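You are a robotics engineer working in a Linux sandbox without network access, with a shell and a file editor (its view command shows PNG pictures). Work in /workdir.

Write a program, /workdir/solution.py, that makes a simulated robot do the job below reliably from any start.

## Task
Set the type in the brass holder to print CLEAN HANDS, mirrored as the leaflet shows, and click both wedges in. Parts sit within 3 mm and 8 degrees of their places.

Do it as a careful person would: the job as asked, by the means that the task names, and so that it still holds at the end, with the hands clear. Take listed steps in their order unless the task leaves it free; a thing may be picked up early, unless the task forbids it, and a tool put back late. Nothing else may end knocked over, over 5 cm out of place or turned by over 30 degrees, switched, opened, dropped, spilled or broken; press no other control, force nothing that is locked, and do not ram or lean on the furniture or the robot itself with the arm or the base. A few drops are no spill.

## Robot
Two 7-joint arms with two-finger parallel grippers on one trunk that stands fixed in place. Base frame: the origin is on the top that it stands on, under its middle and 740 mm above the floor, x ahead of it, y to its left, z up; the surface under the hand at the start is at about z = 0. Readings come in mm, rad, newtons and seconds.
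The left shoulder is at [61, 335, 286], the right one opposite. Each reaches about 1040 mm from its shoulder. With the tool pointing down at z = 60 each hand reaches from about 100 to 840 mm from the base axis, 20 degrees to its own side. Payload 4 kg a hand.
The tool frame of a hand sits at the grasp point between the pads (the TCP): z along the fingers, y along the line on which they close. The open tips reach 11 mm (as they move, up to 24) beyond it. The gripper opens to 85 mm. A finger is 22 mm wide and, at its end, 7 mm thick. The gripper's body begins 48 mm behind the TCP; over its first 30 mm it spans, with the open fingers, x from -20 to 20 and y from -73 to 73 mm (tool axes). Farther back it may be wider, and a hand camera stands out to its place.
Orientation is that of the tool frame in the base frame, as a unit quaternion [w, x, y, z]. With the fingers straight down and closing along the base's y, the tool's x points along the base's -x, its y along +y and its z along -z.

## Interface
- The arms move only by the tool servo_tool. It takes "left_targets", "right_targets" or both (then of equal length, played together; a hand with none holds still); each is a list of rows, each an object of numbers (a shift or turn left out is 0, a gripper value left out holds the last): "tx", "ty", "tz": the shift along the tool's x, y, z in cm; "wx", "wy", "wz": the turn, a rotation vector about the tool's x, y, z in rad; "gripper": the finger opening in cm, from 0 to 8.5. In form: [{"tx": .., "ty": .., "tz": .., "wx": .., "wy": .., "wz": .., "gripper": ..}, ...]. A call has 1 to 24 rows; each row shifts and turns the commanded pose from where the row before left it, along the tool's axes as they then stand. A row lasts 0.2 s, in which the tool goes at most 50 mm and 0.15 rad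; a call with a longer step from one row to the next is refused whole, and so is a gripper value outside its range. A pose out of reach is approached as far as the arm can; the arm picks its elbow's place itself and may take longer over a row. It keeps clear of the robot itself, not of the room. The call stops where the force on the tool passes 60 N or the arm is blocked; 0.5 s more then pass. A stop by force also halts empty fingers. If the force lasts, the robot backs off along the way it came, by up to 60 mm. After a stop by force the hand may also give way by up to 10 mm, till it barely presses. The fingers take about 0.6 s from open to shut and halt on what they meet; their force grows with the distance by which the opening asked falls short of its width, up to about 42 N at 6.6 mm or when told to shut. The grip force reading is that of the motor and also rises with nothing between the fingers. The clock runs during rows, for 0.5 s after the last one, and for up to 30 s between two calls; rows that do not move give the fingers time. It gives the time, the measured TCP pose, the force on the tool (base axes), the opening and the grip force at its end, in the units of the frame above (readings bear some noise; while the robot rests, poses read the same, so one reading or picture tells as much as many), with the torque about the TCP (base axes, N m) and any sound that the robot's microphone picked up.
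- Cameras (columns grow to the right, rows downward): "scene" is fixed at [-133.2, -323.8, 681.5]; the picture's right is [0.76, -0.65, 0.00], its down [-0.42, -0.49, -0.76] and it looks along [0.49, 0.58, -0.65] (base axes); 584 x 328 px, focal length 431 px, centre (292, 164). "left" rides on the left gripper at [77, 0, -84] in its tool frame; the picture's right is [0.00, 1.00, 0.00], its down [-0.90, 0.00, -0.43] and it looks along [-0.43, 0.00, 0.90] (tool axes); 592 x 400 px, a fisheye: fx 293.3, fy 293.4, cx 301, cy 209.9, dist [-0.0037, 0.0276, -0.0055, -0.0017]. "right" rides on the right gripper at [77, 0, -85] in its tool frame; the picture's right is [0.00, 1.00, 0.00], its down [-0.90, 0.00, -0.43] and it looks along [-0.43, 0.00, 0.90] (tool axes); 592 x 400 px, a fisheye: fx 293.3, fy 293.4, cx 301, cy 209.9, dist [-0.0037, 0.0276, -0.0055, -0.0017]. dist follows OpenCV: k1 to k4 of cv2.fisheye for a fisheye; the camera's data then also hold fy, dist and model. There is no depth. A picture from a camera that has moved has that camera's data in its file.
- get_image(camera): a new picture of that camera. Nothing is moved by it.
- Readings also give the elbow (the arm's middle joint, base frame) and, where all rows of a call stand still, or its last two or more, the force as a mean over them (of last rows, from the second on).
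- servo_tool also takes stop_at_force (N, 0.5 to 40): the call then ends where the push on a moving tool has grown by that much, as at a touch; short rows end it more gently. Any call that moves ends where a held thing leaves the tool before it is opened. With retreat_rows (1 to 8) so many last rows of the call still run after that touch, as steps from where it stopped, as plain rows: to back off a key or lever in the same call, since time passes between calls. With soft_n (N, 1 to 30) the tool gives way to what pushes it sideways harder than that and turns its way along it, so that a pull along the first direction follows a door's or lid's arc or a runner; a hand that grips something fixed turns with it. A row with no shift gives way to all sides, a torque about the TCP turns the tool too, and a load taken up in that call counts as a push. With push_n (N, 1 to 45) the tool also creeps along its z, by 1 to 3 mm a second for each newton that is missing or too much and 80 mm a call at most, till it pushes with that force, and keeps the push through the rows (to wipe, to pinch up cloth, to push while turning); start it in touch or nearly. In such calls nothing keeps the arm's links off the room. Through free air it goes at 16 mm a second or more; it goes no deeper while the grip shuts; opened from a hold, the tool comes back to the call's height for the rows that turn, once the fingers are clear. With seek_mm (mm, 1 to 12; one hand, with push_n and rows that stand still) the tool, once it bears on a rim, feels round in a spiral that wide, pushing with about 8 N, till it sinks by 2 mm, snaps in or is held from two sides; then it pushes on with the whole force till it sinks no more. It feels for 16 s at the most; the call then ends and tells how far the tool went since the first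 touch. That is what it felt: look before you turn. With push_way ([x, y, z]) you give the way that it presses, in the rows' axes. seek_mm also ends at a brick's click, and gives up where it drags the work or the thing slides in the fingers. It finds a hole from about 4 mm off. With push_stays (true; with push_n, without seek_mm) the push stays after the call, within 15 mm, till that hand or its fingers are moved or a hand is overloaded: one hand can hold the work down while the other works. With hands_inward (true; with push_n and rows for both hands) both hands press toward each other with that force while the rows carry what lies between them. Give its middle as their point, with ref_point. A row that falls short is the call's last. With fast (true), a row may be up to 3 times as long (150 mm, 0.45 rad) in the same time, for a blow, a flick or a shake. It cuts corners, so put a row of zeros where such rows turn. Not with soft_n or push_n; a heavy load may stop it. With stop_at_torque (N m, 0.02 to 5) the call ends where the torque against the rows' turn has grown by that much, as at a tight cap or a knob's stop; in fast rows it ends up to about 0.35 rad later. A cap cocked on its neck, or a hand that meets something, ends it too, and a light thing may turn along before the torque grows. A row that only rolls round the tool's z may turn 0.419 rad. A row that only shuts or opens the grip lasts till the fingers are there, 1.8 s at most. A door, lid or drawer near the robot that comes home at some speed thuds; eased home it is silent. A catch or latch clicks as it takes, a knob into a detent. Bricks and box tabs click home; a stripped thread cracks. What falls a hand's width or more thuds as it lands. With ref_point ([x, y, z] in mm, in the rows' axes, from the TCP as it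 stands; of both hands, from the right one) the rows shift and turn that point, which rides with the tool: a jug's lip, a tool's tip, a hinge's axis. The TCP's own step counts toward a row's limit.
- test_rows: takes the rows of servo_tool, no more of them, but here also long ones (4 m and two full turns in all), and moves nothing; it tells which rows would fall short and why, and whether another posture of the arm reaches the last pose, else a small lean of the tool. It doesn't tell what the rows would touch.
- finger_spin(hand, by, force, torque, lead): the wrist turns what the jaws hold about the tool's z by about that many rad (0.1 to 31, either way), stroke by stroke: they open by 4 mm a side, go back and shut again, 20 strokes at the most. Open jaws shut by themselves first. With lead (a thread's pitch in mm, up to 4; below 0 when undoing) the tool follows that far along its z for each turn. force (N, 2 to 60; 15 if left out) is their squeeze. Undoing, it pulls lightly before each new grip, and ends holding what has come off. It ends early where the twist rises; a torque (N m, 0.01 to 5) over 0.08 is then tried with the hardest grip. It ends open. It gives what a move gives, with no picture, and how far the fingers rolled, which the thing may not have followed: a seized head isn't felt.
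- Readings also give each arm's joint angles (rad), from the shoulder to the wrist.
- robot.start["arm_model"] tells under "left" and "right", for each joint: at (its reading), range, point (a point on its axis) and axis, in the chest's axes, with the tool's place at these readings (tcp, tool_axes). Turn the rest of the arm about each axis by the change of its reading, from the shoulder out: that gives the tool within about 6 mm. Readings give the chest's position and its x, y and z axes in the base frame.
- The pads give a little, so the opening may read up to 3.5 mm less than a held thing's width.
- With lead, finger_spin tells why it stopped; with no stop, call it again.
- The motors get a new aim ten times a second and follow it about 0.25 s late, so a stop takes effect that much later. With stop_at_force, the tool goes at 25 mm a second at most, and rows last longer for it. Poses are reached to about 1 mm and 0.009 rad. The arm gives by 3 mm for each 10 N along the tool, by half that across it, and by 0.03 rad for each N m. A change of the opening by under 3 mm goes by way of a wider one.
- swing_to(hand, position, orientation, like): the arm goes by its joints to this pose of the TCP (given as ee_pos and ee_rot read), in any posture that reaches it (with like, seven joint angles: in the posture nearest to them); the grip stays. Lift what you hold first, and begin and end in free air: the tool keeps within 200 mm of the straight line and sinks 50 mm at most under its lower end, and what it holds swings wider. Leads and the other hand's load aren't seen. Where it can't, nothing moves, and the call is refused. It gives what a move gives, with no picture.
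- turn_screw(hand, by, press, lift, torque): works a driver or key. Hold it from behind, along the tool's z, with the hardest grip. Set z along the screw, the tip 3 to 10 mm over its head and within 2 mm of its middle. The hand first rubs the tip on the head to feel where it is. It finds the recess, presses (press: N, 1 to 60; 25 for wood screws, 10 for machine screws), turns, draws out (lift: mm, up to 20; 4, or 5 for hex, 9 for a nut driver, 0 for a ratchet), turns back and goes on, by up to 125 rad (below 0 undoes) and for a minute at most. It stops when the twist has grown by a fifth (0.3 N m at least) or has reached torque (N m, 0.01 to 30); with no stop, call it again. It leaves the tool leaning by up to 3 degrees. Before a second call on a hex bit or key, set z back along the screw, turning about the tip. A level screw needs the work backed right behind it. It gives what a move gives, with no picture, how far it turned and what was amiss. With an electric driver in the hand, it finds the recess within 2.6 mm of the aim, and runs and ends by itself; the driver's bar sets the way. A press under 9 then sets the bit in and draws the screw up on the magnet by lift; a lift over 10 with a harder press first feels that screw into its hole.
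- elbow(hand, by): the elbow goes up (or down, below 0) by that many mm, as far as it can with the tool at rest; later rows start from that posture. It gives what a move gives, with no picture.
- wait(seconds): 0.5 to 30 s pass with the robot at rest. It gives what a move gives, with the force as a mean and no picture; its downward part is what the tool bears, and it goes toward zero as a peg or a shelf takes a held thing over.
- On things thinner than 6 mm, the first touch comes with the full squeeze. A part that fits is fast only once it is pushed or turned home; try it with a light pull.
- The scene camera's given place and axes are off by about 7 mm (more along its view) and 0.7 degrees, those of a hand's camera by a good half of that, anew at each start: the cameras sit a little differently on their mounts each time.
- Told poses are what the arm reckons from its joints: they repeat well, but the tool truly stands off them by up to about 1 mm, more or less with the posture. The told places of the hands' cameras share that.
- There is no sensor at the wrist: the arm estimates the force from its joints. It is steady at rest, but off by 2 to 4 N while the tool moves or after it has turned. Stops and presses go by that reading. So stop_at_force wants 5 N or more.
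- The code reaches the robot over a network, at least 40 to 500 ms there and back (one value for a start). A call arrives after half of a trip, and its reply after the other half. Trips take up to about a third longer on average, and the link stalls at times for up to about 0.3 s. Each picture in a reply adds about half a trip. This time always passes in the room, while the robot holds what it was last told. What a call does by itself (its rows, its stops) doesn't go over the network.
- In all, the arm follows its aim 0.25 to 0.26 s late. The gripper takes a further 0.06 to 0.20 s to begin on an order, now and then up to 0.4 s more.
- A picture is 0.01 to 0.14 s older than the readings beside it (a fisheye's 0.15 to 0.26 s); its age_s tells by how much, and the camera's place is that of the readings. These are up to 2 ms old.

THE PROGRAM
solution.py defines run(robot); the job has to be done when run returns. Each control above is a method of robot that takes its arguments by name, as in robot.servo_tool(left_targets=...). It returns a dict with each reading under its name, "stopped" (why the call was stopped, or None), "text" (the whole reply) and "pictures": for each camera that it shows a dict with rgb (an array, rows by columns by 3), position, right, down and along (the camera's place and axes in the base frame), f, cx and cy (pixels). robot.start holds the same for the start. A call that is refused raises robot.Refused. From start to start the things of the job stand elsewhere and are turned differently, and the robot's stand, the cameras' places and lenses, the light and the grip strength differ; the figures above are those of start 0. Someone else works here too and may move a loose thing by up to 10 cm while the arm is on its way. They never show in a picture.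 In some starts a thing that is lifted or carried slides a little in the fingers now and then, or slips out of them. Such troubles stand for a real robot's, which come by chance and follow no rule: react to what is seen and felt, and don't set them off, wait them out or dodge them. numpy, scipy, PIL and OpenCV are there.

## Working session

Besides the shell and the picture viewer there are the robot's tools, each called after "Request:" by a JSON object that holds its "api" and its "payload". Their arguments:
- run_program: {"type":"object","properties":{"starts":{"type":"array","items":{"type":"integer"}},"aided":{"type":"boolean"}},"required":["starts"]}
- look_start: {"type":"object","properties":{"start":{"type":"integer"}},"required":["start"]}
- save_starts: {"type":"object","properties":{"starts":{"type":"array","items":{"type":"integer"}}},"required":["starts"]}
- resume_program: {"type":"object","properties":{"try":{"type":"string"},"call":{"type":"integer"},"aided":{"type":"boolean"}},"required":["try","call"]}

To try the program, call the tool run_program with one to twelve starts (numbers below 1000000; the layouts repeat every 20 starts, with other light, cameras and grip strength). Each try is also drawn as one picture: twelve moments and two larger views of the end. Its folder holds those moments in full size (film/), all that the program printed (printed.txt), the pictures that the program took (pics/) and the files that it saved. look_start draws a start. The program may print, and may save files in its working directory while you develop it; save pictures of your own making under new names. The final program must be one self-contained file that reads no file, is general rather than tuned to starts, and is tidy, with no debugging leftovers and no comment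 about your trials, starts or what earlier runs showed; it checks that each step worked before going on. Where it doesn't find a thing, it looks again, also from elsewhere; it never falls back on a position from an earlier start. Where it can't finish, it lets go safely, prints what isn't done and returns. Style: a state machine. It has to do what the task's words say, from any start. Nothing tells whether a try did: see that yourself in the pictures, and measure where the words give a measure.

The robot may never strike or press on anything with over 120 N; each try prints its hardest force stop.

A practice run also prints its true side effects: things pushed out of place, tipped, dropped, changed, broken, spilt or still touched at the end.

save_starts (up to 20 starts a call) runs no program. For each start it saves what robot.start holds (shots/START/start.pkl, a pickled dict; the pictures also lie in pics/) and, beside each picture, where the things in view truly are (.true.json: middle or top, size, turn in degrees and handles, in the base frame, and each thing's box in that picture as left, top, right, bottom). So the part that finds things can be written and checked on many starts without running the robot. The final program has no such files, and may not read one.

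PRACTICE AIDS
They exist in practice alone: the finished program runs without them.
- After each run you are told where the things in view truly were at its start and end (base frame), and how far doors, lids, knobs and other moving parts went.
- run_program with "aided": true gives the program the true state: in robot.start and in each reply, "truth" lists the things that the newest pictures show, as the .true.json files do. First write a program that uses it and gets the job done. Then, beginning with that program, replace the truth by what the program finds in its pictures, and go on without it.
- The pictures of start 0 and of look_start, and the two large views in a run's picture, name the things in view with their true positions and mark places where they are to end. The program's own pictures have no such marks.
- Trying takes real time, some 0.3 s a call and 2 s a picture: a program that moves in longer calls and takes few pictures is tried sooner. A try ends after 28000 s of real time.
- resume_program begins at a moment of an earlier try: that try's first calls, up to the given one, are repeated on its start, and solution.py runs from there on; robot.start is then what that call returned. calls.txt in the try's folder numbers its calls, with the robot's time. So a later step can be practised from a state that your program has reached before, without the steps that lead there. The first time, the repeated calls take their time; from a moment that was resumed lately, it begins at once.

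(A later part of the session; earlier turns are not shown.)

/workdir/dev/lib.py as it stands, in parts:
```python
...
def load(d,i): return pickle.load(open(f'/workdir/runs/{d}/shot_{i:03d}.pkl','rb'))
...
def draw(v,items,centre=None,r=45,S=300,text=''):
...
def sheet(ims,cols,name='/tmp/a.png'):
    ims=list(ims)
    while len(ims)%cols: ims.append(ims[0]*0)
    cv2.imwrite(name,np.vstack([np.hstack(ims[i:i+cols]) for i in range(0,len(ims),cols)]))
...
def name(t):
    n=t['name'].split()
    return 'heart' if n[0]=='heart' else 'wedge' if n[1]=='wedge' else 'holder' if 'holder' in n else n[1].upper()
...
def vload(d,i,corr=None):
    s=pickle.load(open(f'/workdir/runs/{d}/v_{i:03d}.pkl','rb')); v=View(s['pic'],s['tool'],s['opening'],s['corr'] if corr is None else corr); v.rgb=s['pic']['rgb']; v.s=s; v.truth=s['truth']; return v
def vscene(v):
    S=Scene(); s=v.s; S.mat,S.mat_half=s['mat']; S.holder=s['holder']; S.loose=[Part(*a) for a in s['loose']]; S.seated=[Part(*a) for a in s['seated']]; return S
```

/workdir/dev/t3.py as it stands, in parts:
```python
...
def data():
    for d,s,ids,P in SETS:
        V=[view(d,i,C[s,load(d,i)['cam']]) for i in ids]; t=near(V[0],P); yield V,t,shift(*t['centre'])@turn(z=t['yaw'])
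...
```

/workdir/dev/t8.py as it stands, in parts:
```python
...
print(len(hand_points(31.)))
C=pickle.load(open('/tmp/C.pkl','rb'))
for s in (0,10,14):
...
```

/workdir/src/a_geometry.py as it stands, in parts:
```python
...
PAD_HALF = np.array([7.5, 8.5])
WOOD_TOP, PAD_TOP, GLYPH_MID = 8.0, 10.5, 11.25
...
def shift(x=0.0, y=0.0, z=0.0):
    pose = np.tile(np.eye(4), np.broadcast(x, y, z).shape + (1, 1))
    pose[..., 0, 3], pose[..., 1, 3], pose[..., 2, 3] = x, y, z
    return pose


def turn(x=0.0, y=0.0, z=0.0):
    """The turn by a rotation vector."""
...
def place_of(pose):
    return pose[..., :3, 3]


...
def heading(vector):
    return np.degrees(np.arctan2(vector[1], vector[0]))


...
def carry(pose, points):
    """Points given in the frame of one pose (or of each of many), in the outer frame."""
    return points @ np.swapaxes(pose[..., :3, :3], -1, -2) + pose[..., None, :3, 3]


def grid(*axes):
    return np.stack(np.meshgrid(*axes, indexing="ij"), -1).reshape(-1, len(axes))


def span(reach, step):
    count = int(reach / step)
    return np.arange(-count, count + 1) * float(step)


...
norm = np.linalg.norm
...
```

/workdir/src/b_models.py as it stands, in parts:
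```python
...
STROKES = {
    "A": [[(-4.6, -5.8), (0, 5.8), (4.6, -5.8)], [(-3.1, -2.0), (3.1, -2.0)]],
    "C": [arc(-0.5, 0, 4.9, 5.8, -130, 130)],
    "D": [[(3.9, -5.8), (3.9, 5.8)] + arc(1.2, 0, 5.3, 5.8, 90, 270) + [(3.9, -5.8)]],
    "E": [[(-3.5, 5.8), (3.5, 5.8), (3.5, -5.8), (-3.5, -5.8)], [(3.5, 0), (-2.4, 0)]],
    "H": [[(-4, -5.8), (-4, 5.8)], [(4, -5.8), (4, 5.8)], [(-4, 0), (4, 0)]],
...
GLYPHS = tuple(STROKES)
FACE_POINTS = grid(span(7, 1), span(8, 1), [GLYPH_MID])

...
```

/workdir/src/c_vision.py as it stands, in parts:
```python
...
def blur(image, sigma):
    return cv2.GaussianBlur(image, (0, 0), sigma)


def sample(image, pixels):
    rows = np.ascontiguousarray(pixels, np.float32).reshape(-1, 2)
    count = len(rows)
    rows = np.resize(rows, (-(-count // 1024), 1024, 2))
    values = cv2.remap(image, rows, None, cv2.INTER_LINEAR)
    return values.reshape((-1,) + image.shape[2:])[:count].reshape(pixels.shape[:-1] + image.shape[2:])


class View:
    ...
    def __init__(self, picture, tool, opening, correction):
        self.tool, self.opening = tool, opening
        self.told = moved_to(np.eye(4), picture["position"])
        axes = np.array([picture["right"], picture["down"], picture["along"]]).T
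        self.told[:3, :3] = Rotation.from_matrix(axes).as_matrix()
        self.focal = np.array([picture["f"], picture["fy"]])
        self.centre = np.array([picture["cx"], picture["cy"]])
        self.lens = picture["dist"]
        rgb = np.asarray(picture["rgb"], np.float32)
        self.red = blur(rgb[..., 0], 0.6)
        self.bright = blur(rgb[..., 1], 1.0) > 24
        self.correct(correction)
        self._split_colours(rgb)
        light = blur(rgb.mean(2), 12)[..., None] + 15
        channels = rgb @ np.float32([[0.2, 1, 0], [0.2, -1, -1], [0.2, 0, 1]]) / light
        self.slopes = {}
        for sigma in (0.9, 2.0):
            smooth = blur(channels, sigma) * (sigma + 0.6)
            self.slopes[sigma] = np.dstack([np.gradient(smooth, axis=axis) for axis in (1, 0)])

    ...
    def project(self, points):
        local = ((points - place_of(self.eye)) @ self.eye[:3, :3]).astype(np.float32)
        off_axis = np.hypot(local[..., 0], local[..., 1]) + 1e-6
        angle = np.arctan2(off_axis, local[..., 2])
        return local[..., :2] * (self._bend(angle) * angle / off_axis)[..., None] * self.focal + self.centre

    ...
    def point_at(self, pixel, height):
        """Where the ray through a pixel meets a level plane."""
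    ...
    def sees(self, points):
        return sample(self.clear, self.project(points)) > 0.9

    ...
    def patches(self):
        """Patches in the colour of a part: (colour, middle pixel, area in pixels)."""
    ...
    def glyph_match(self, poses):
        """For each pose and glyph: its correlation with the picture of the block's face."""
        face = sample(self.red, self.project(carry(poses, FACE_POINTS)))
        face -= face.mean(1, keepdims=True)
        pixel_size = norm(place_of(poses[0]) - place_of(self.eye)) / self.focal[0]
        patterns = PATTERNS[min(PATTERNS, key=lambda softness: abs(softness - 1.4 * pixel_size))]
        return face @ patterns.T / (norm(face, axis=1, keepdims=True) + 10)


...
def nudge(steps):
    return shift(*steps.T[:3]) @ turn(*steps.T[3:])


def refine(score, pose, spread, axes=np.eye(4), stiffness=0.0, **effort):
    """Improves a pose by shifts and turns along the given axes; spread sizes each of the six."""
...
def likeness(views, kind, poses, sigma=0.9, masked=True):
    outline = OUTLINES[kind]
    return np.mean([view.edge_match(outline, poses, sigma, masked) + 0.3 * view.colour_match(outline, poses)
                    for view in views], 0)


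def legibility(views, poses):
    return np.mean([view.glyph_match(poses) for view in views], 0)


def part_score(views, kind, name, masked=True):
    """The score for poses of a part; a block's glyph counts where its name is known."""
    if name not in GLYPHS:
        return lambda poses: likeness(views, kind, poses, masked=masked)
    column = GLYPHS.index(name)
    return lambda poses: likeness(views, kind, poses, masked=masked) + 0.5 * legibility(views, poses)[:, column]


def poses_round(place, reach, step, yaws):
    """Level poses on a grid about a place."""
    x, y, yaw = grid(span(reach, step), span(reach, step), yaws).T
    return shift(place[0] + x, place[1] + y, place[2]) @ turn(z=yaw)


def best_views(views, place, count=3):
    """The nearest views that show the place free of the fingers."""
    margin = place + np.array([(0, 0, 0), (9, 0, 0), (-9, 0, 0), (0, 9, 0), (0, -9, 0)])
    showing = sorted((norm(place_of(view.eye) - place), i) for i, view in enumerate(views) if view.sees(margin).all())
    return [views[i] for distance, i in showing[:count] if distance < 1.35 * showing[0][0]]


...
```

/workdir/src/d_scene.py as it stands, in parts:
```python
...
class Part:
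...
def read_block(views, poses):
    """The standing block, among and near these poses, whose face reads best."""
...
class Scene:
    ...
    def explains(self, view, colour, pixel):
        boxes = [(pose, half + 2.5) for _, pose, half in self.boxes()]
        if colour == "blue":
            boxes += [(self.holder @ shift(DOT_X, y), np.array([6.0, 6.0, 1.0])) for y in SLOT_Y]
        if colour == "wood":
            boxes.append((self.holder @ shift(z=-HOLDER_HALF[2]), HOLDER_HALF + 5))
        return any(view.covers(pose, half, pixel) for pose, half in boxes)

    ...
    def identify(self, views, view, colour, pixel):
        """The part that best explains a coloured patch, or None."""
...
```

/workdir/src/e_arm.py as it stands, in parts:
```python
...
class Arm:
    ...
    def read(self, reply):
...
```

View /workdir/runs/009_start1/film.png

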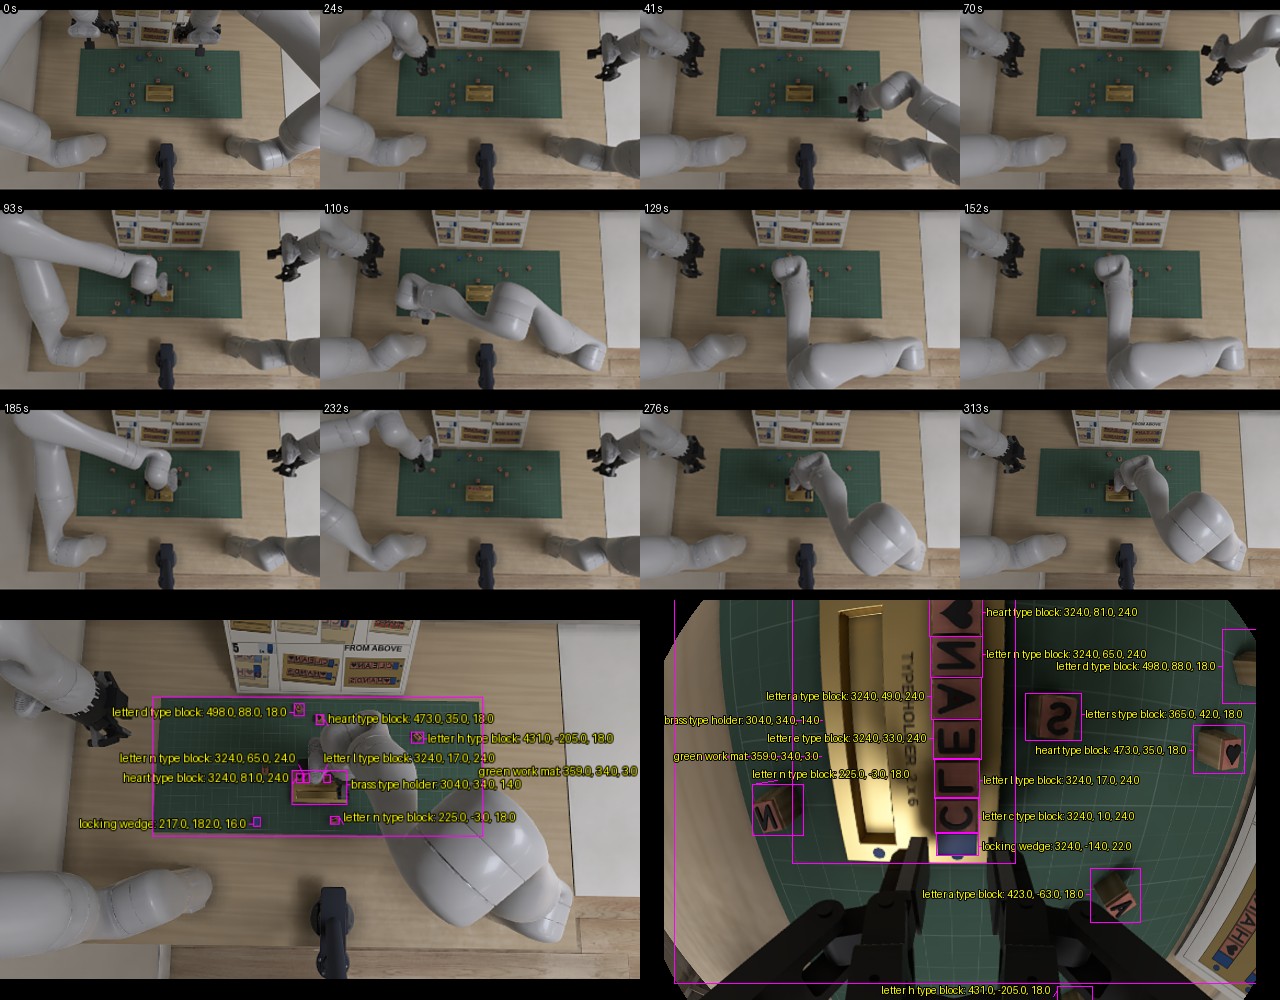

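```bash
cd /workdir/dev; grep "pic " ../runs/009_start1/printed.txt | tail -24 | tr '\n' ';'; cat > t9.py <<'EOF'
from lib import *
d='009_start1'; ims=[]
for i,nm in ((29,'E'),(31,'E'),(32,'L'),(35,'L'),(37,'L'),(23,'N'),(40,'C'),(41,'wedge')):
    v=vload(d,i); t=min([t for t in v.truth if name(t)==nm],key=lambda t:norm(t['centre']-place_of(v.tool)))
    T=shift(*t['centre'])@turn(z=t['yaw']); p=Part('wedge' if nm=='wedge' else 'block',T,nm)
    if nm!='wedge':
        f=read_block([v],poses_round(p.place,4.5,1.5,t['yaw']+np.arange(0,360,7.5))); T=f.pose
        print(i,nm,f.name,round(f.match,2),(f.place-t['centre']).round(1),dict(zip(GLYPHS,legibility([v],T[None])[0].round(2).tolist())),likeness([v],'block',T[None]).round(2))
    ims.append(draw(v,[],T[:3,3]+[0,0,6],r=40,S=320,text=f'{i} {nm}'))
sheet(ims,4)
EOF
python3 t9.py
```

```text
    pic 19 left survey;    pic 20 right approach;    pic 21 right bring;    pic 22 right verify;    pic 23 right approach;    pic 24 right bring;    pic 25 right verify;    pic 26 left approach;    pic 27 left bring;    pic 28 left verify;    pic 29 right approach;    pic 30 right bring;    pic 31 right verify;    pic 32 left approach;    pic 33 left approach;    pic 34 left approach;    pic 35 left approach;    pic 36 left bring;    pic 37 left verify;    pic 38 right approach;    pic 39 right bring;    pic 40 right verify;    pic 41 right approach;    pic 42 right bring;29 E E 0.87 [-0.1 -0.3  0. ] {'A': 0.2800000011920929, 'C': 0.5699999928474426, 'D': 0.4099999964237213, 'E': 0.8700000047683716, 'H': 0.3400000035762787, 'L': 0.6499999761581421, 'N': 0.30000001192092896, 'S': 0.6499999761581421, 'T': 0.23000000417232513, 'Y': 0.18000000715255737, 'heart': 0.12999999523162842} [0.83]
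31 E E 0.73 [0.2 0.5 0. ] {'A': 0.27000001072883606, 'C': 0.5, 'D': 0.44999998807907104, 'E': 0.7300000190734863, 'H': 0.3400000035762787, 'L': 0.5400000214576721, 'N': 0.3199999928474426, 'S': 0.5199999809265137, 'T': 0.25, 'Y': 0.20000000298023224, 'heart': 0.20000000298023224} [0.76]
32 L L 0.72 [-0.2 -0.4  0. ] {'A': 0.1899999976158142, 'C': 0.36000001430511475, 'D': 0.27000001072883606, 'E': 0.47999998927116394, 'H': 0.18000000715255737, 'L': 0.7200000286102295, 'N': 0.2199999988079071, 'S': 0.3100000023841858, 'T': -0.20000000298023224, 'Y': 0.009999999776482582, 'heart': 0.019999999552965164} [0.82]
35 L L 0.73 [-0.1  0.2  0. ] {'A': 0.20000000298023224, 'C': 0.3700000047683716, 'D': 0.2800000011920929, 'E': 0.47999998927116394, 'H': 0.1899999976158142, 'L': 0.7300000190734863, 'N': 0.23000000417232513, 'S': 0.3100000023841858, 'T': -0.20000000298023224, 'Y': 0.019999999552965164, 'heart': 0.03999999910593033} [0.81]
37 L L 0.83 [ 0.3 -0.6  0. ] {'A': 0.11999999731779099, 'C': 0.47999998927116394, 'D': 0.4699999988079071, 'E': 0.5799999833106995, 'H': 0.3199999928474426, 'L': 0.8299999833106995, 'N': 0.3400000035762787, 'S': 0.2800000011920929, 'T': -0.12999999523162842, 'Y': 0.009999999776482582, 'heart': 0.019999999552965164} [0.82]
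23 N N 0.8 [0.7 1.2 0. ] {'A': 0.3700000047683716, 'C': 0.05999999865889549, 'D': 0.2800000011920929, 'E': 0.17000000178813934, 'H': 0.699999988079071, 'L': -0.0, 'N': 0.800000011920929, 'S': 0.25999999046325684, 'T': -0.03999999910593033, 'Y': 0.25, 'heart': 0.5899999737739563} [0.83]
40 C C 0.92 [-0.2  0.5  0. ] {'A': 0.05000000074505806, 'C': 0.9200000166893005, 'D': 0.5600000023841858, 'E': 0.5699999928474426, 'H': 0.15000000596046448, 'L': 0.5799999833106995, 'N': 0.20000000298023224, 'S': 0.5400000214576721, 'T': 0.07999999821186066, 'Y': 0.0, 'heart': 0.019999999552965164} [0.8]
```

View /tmp/a.png

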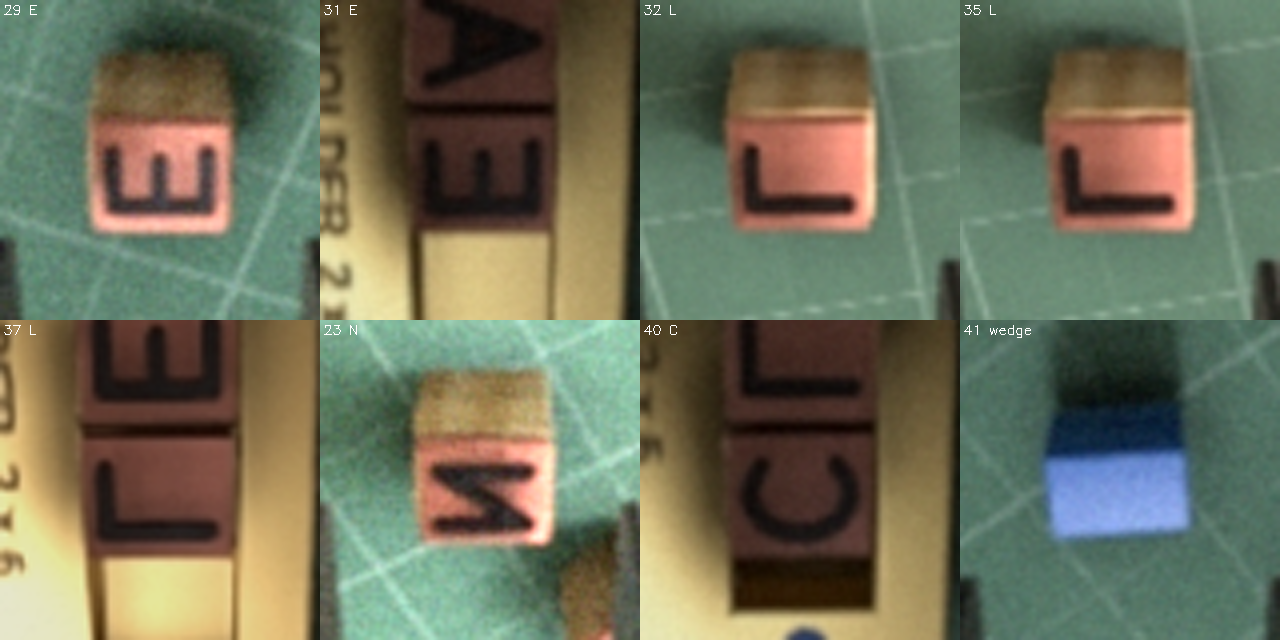

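```bash
cd /workdir/dev; cat > t10.py <<'EOF'
from lib import *
import os
faces={g:[] for g in GLYPHS}; data=[]
P=grid(span(10,.25),span(11,.25),[GLYPH_MID])
for d in ('007_start0','009_start1'):
  for f in sorted(glob.glob(f'/workdir/runs/{d}/v_*.pkl')):
    i=int(f[-7:-4])
    if i<12: continue
    s=pickle.load(open(f,'rb'))
    if i<20: 
        last=[pickle.load(open(g,'rb')) for g in sorted(glob.glob(f'/workdir/runs/{d}/v_*.pkl'))[20:]]
        c=[l['corr'] for l in last if l['cam']==s['cam']]
        if not c: continue
        v=vload(d,i,c[0])
    else: v=vload(d,i)
    for t in v.truth:
        nm=name(t)
        if nm in GLYPHS and t['tilt']<2 and t['centre'][2]<26 and norm(t['centre']-place_of(v.eye))<190 and best_views([v],np.array(t['centre'])+[0,0,10]):
            T=shift(*t['centre'])@turn(z=t['yaw'])
            ps=poses_round(T[:3,3],3,.75,[t['yaw']]); sc=part_score([v],'block',nm); T=ps[sc(ps).argmax()]
            T,_=refine(sc,T,[.4,.4,0,0,0,.4]); T2,m=refine(part_score([v],'block',None),T,[.3,.3,0,0,0,.3])
            if legibility([v],T[None])[0,GLYPHS.index(nm)]<.55: continue
            im=np.log(sample(v.red,v.project(carry(T2,P)))+8).reshape(81,89); c=im[12:-12,12:-12]; faces[nm].append((im-c.mean())/c.std()); data.append((d,i,v.eye,nm,T))
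pickle.dump(data,open('/tmp/faces.pkl','wb'))
ims=[]
for g in GLYPHS:
    m=np.mean(faces[g],0) if faces[g] else np.zeros((81,89)); print(g,len(faces[g]))
    im=cv2.resize(np.clip(128+m.T[::-1]*60,0,255).astype(np.uint8),None,fx=4,fy=4,interpolation=cv2.INTER_CUBIC); im=cv2.cvtColor(im,cv2.COLOR_GRAY2BGR)
    for l in STROKES[g]: cv2.polylines(im,[np.round(np.array(l)*[16,-16]+[161.5,177.5]).astype(np.int32)],False,(0,255,255),1)
    cv2.rectangle(im,(162-120,178-136),(162+120,178+136),(0,0,255),1)
    ims.append(im)
sheet(ims,4)
EOF
python3 t10.py
```

```text
A 12
C 4
D 0
E 9
H 0
L 10
N 30
S 19
T 1
Y 1
heart 12
```

View /tmp/a.png

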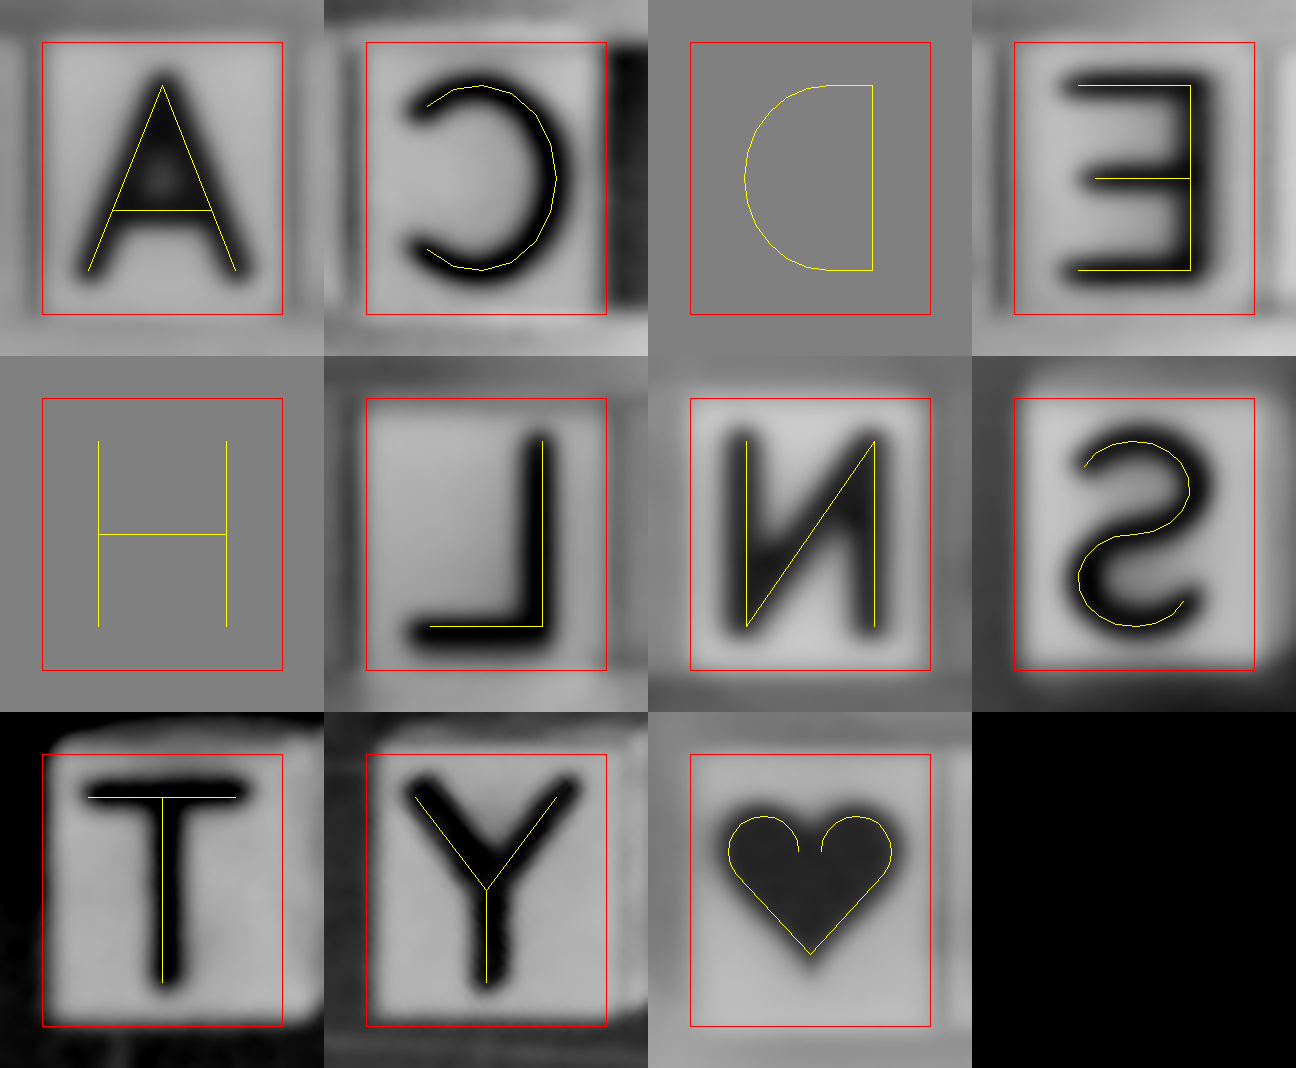

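```bash
cd /workdir/dev; cat > t11.py <<'EOF'
from lib import *
C=pickle.load(open('/tmp/C.pkl','rb'))
cases=[]
def add(v,tag):
    for t in v.truth:
        nm=name(t)
        if nm in GLYPHS and t['tilt']<2 and t['centre'][2]<26 and best_views([v],np.array(t['centre'])+[0,0,10]):
            dist=norm(t['centre']-place_of(v.eye))
            if dist<290: cases.append((v,nm,shift(*t['centre'])@turn(z=t['yaw']),dist,tag))
for d in ('007_start0','009_start1'):
    S=[pickle.load(open(g,'rb')) for g in sorted(glob.glob(f'/workdir/runs/{d}/v_*.pkl'))]
    for i,s in enumerate(S):
        c=[l['corr'] for l in S[20:] if l['cam']==s['cam']]
        if c: add(vload(d,i,c[0]),(d,i))
print(len(cases))
def pat(name,soft,P,outside,mode):
    scale,middle=10,140
    canvas=np.full((281,281),outside,np.float32)
    cv2.rectangle(canvas,*(np.array([-PAD_HALF,PAD_HALF])*scale+middle).astype(int).tolist(),1.0,-1)
    lines=[np.round(np.array(l)*scale+middle).astype(np.int32) for l in STROKES[name]]
    cv2.polylines(canvas,lines,False,0.0,22)
    if name=='heart': cv2.fillPoly(canvas,lines,0.0)
    c,r=np.round(P[:,:2]*scale+middle).astype(int).T
    return cv2.GaussianBlur(canvas,(0,0),soft*scale)[r,c]
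import random; random.seed(0)
near=[c for c in cases if c[3]<150]; far=random.sample([c for c in cases if c[3]>=170],70)
for tag,P,outside,mode,ramp,k in (('old',grid(span(7,1),span(8,1),[GLYPH_MID]),.35,'lin',0,1.4),('small',grid(span(6.31,.9),span(7.21,.9),[GLYPH_MID]),.6,'lin',0,1.4),
   ('small ramp',grid(span(6.31,.9),span(7.21,.9),[GLYPH_MID]),.6,'lin',1,1.4),('small ramp sqrt',grid(span(6.31,.9),span(7.21,.9),[GLYPH_MID]),.6,'sqrt',1,1.4),('small ramp log',grid(span(6.31,.9),span(7.21,.9),[GLYPH_MID]),.6,'log',1,1.4),
   ('6x7 log out1',grid(span(6,1),span(7,1),[GLYPH_MID]),1,'log',1,1.4),('6x7 log out1 noramp',grid(span(6,1),span(7,1),[GLYPH_MID]),1,'log',0,1.4),('6x7 log out1 11.7',grid(span(6,1),span(7,1),[11.7]),1,'log',1,1.4)):
    B=np.linalg.qr(np.c_[np.ones(len(P)),P[:,:2]][:,:1+2*ramp])[0]
    flat=lambda a:a-(a@B)@B.T
    PT={s:flat(np.array([pat(g,s,P,outside,mode) for g in GLYPHS])) for s in (.6,.9,1.2)}; PT={s:p/norm(p,axis=1,keepdims=True) for s,p in PT.items()}
    out=[]
    for group in (near,far):
        R=[]
        for v,nm,T,dist,_ in group:
            ps=np.concatenate([poses_round(T[:3,3],2.5,.5,heading(T[:3,0])+np.array([0,180,90,270])),poses_round(T[:3,3],2,1,heading(T[:3,0])+np.arange(15,360,30))])
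            f=sample(v.red,v.project(carry(ps,P))); f={'lin':f,'sqrt':np.sqrt(f+5)*20,'log':np.log(f+20)*100}[mode]; f=flat(f)
            sc=f@PT[min(PT,key=lambda s:abs(s-k*dist/v.focal[0]))].T/(norm(f,axis=1,keepdims=True)+10)
            b=sc.max(0); j=GLYPHS.index(nm); R.append((b[j],b[j]-np.delete(b,j).max()))
        R=np.array(R); out.append((np.percentile(R[:,0],[0,5,20,50]).round(2),np.percentile(R[:,1],[0,5,20,50]).round(2)))
    print(tag,len(near),*out)
EOF
python3 t11.py
```

```text
211
old 36 (array([0.72, 0.83, 0.89, 0.92]), array([0.1 , 0.11, 0.12, 0.19])) (array([0.68, 0.81, 0.86, 0.9 ]), array([-0.03,  0.06,  0.1 ,  0.14]))
small 36 (array([0.88, 0.9 , 0.92, 0.94]), array([0.11, 0.11, 0.12, 0.2 ])) (array([0.75, 0.84, 0.89, 0.93]), array([0.01, 0.05, 0.1 , 0.14]))
small ramp 36 (array([0.9 , 0.9 , 0.92, 0.94]), array([0.11, 0.11, 0.13, 0.17])) (array([0.76, 0.84, 0.89, 0.94]), array([-0.04,  0.05,  0.1 ,  0.13]))
small ramp sqrt 36 (array([0.91, 0.92, 0.93, 0.95]), array([0.11, 0.11, 0.13, 0.17])) (array([0.77, 0.85, 0.89, 0.94]), array([-0.03,  0.04,  0.1 ,  0.13]))
small ramp log 36 (array([0.92, 0.93, 0.94, 0.95]), array([0.1 , 0.11, 0.13, 0.18])) (array([0.77, 0.85, 0.89, 0.94]), array([-0.03,  0.04,  0.1 ,  0.13]))
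6x7 log out1 36 (array([0.91, 0.92, 0.93, 0.95]), array([0.11, 0.11, 0.14, 0.19])) (array([0.77, 0.84, 0.89, 0.93]), array([-0.03,  0.04,  0.09,  0.13]))
6x7 log out1 noramp 36 (array([0.91, 0.91, 0.93, 0.95]), array([0.09, 0.1 , 0.13, 0.2 ])) (array([0.76, 0.84, 0.89, 0.93]), array([-0.  ,  0.05,  0.1 ,  0.15]))
6x7 log out1 11.7 36 (array([0.91, 0.91, 0.93, 0.95]), array([0.11, 0.11, 0.14, 0.19])) (array([0.77, 0.85, 0.89, 0.93]), array([-0.04,  0.03,  0.1 ,  0.13]))
```

```bash
cd /workdir; ls runs/002_start13 runs/002_start13/pics runs/003_start0/pics pics | head -80; ls /tmp/*.png | head -40
```

```text
pics:

runs/002_start13:
pics

runs/002_start13/pics:
000_left.json
000_left.png
000_right.json
000_right.png
000_scene.json
000_scene.png

runs/003_start0/pics:
000_left.json
000_left.png
000_right.json
000_right.png
000_scene.json
000_scene.png
004_left.json
004_left.png
005_left.json
005_left.png
007_left.json
007_left.png
010_left.json
010_left.png
012_left.json
012_left.png
014_left.json
014_left.png
017_left.json
017_left.png
019_left.json
019_left.png
023_left.json
023_left.png
025_left.json
025_left.png
027_left.json
027_left.png
030_left.json
030_left.png
032_left.json
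032_left.png
035_left.json
035_left.png
/tmp/a.png
/tmp/b.png
/tmp/left.png
/tmp/m0.png
/tmp/m1.png
/tmp/right.png
/tmp/scene.png
```

```bash
cd /workdir; python3 - <<'EOF'
import cv2,glob,numpy as np
fs=sorted(glob.glob('runs/003_start0/pics/0*_left.png'))
ims=[cv2.resize(cv2.imread(f),None,fx=.5,fy=.5,interpolation=cv2.INTER_AREA) for f in fs]
for i,f in zip(ims,fs): cv2.putText(i,f[-12:-9],(3,14),0,.5,(255,255,0))
while len(ims)%4: ims.append(ims[0]*0)
cv2.imwrite('/tmp/a.png',np.vstack([np.hstack(ims[i:i+4]) for i in range(0,len(ims),4)]))
EOF
```

```text
(no output)
```

View /tmp/a.png

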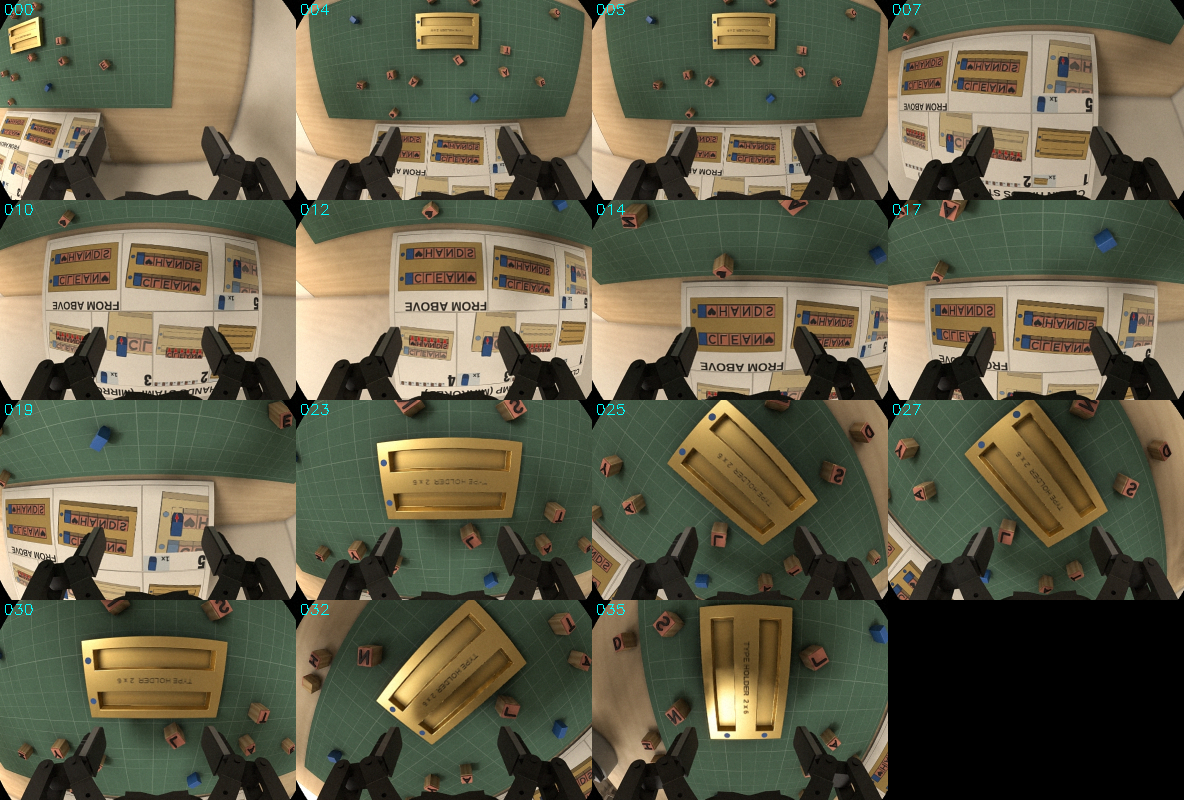

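```bash
cd /workdir; python3 - <<'EOF'
import cv2,numpy as np
im=cv2.imread('runs/003_start0/pics/012_left.png')[50:400,170:592][::-1,::-1]
cv2.imwrite('/tmp/a.png',cv2.resize(im,None,fx=2.6,fy=2.6,interpolation=cv2.INTER_CUBIC))
EOF
```

```text
(no output)
```

View /tmp/a.png

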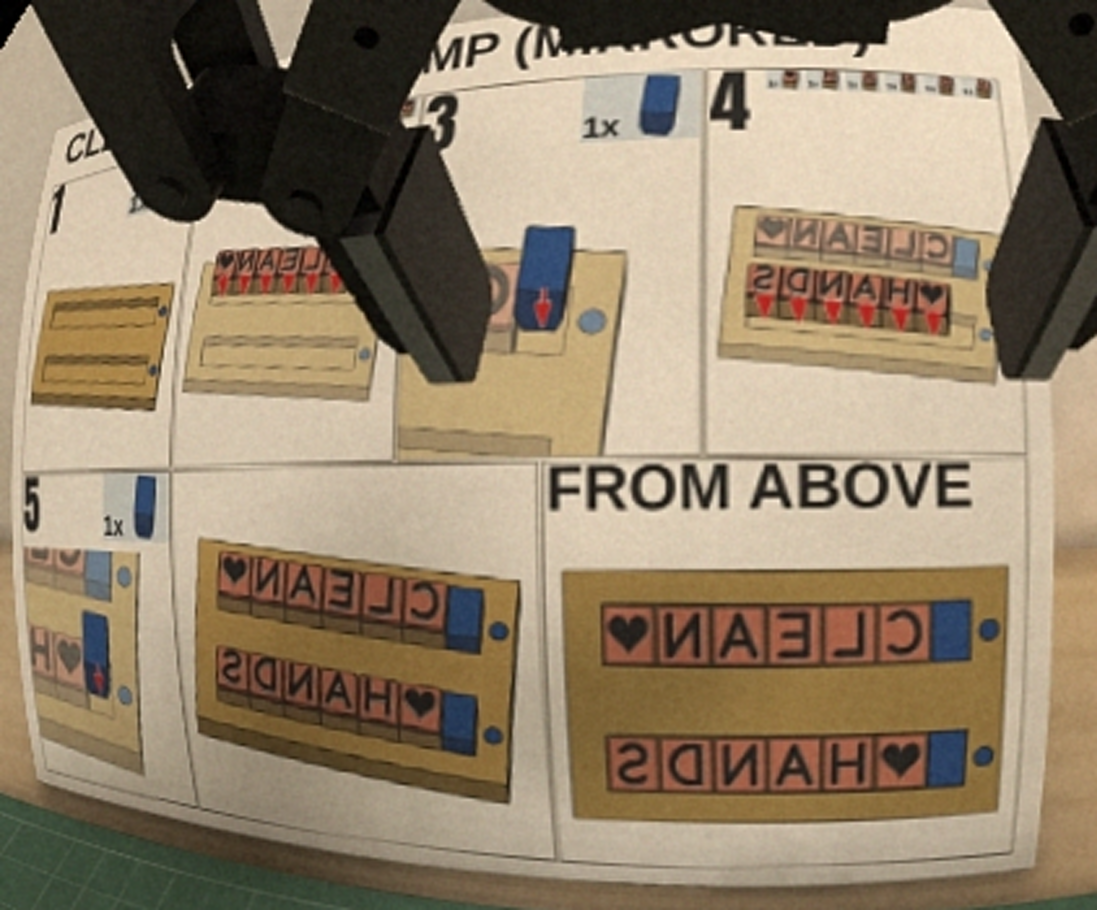

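```bash
cd /workdir; python3 - <<'EOF'
p='src/b_models.py'; s=open(p).read()
a=s.index('FACE_POINTS = '); 
s=s[:a]+'''FACE_POINTS = grid(span(6, 1), span(7, 1), [GLYPH_MID])


def glyph_pattern(name, softness):
    """The face's brightness at the face points, with zero mean and unit length."""
    scale, middle = 10, 140
    canvas = np.ones((2 * middle + 1,) * 2, np.float32)
    lines = [np.round(np.array(line) * scale + middle).astype(np.int32) for line in STROKES[name]]
    cv2.polylines(canvas, lines, False, 0.0, 22)
    if name == "heart":
        cv2.fillPoly(canvas, lines, 0.0)
    column, row = (FACE_POINTS[:, :2] * scale + middle).astype(int).T
    pattern = cv2.GaussianBlur(canvas, (0, 0), softness * scale)[row, column]
    pattern -= pattern.mean()
    return pattern / norm(pattern)


PATTERNS = {softness: np.array([glyph_pattern(name, softness) for name in GLYPHS]) for softness in (0.6, 0.9, 1.2)}
'''
open(p,'w').write(s)
p='src/c_vision.py'; s=open(p).read()
s=s.replace("self.red = blur(rgb[..., 0], 0.6)","self.red = np.log(blur(rgb[..., 0], 0.6) + 20)")
s=s.replace("(norm(face, axis=1, keepdims=True) + 10)","(norm(face, axis=1, keepdims=True) + 0.1)")
open(p,'w').write(s)
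EOF
cd dev; cat > t12.py <<'EOF'
from lib import *
d='007_start0'
S=[pickle.load(open(g,'rb')) for g in sorted(glob.glob(f'/workdir/runs/{d}/v_*.pkl'))]
corr={'left':S[20]['corr'],'right':nudge(np.array([-3.7,2.3,-5.1,0,.4,-.1]))}
V=[vload(d,i,corr[S[i]['cam']]) for i in range(12)]
sc=vscene(vload(d,20)); p=np.array([170,6,9.])
ims=[]
for i,v in enumerate(V):
    if v.sees(p[None])[0]:
        print(i,norm(p-place_of(v.eye)).round(),[(c,a,v.point_at(m,22).round(),sc.explains(v,c,m)) for c,m,a in v.patches() if norm(m-v.project(p))<20]); ims.append(draw(v,[],p,r=35,S=300,text=str(i)))
        for c,m,a in v.patches():
            if norm(m-v.project(p))<20: print('   ',sc.identify(V,v,c,m))
sheet(ims,4)
EOF
python3 t12.py
```

```text
4 387.0 [('wood', np.int32(225), array([186.,  14.,  22.]), False)]
    None
5 313.0 [('wood', np.int32(331), array([177.,  15.,  22.]), False)]
    None
6 349.0 [('wood', np.int32(142), array([189.,   6.,  22.]), False), ('wood', np.int32(4), array([187.,  14.,  22.]), False), ('wood', np.int32(4), array([174.,  11.,  22.]), False), ('wood', np.int32(10), array([185.,   7.,  22.]), False)]
    None
    None
    None
    None
7 264.0 [('wood', np.int32(126), array([176.,  14.,  22.]), False), ('wood', np.int32(174), array([176.,   4.,  22.]), False), ('wood', np.int32(4), array([181.,   1.,  22.]), False)]
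    None
    None
    None
```

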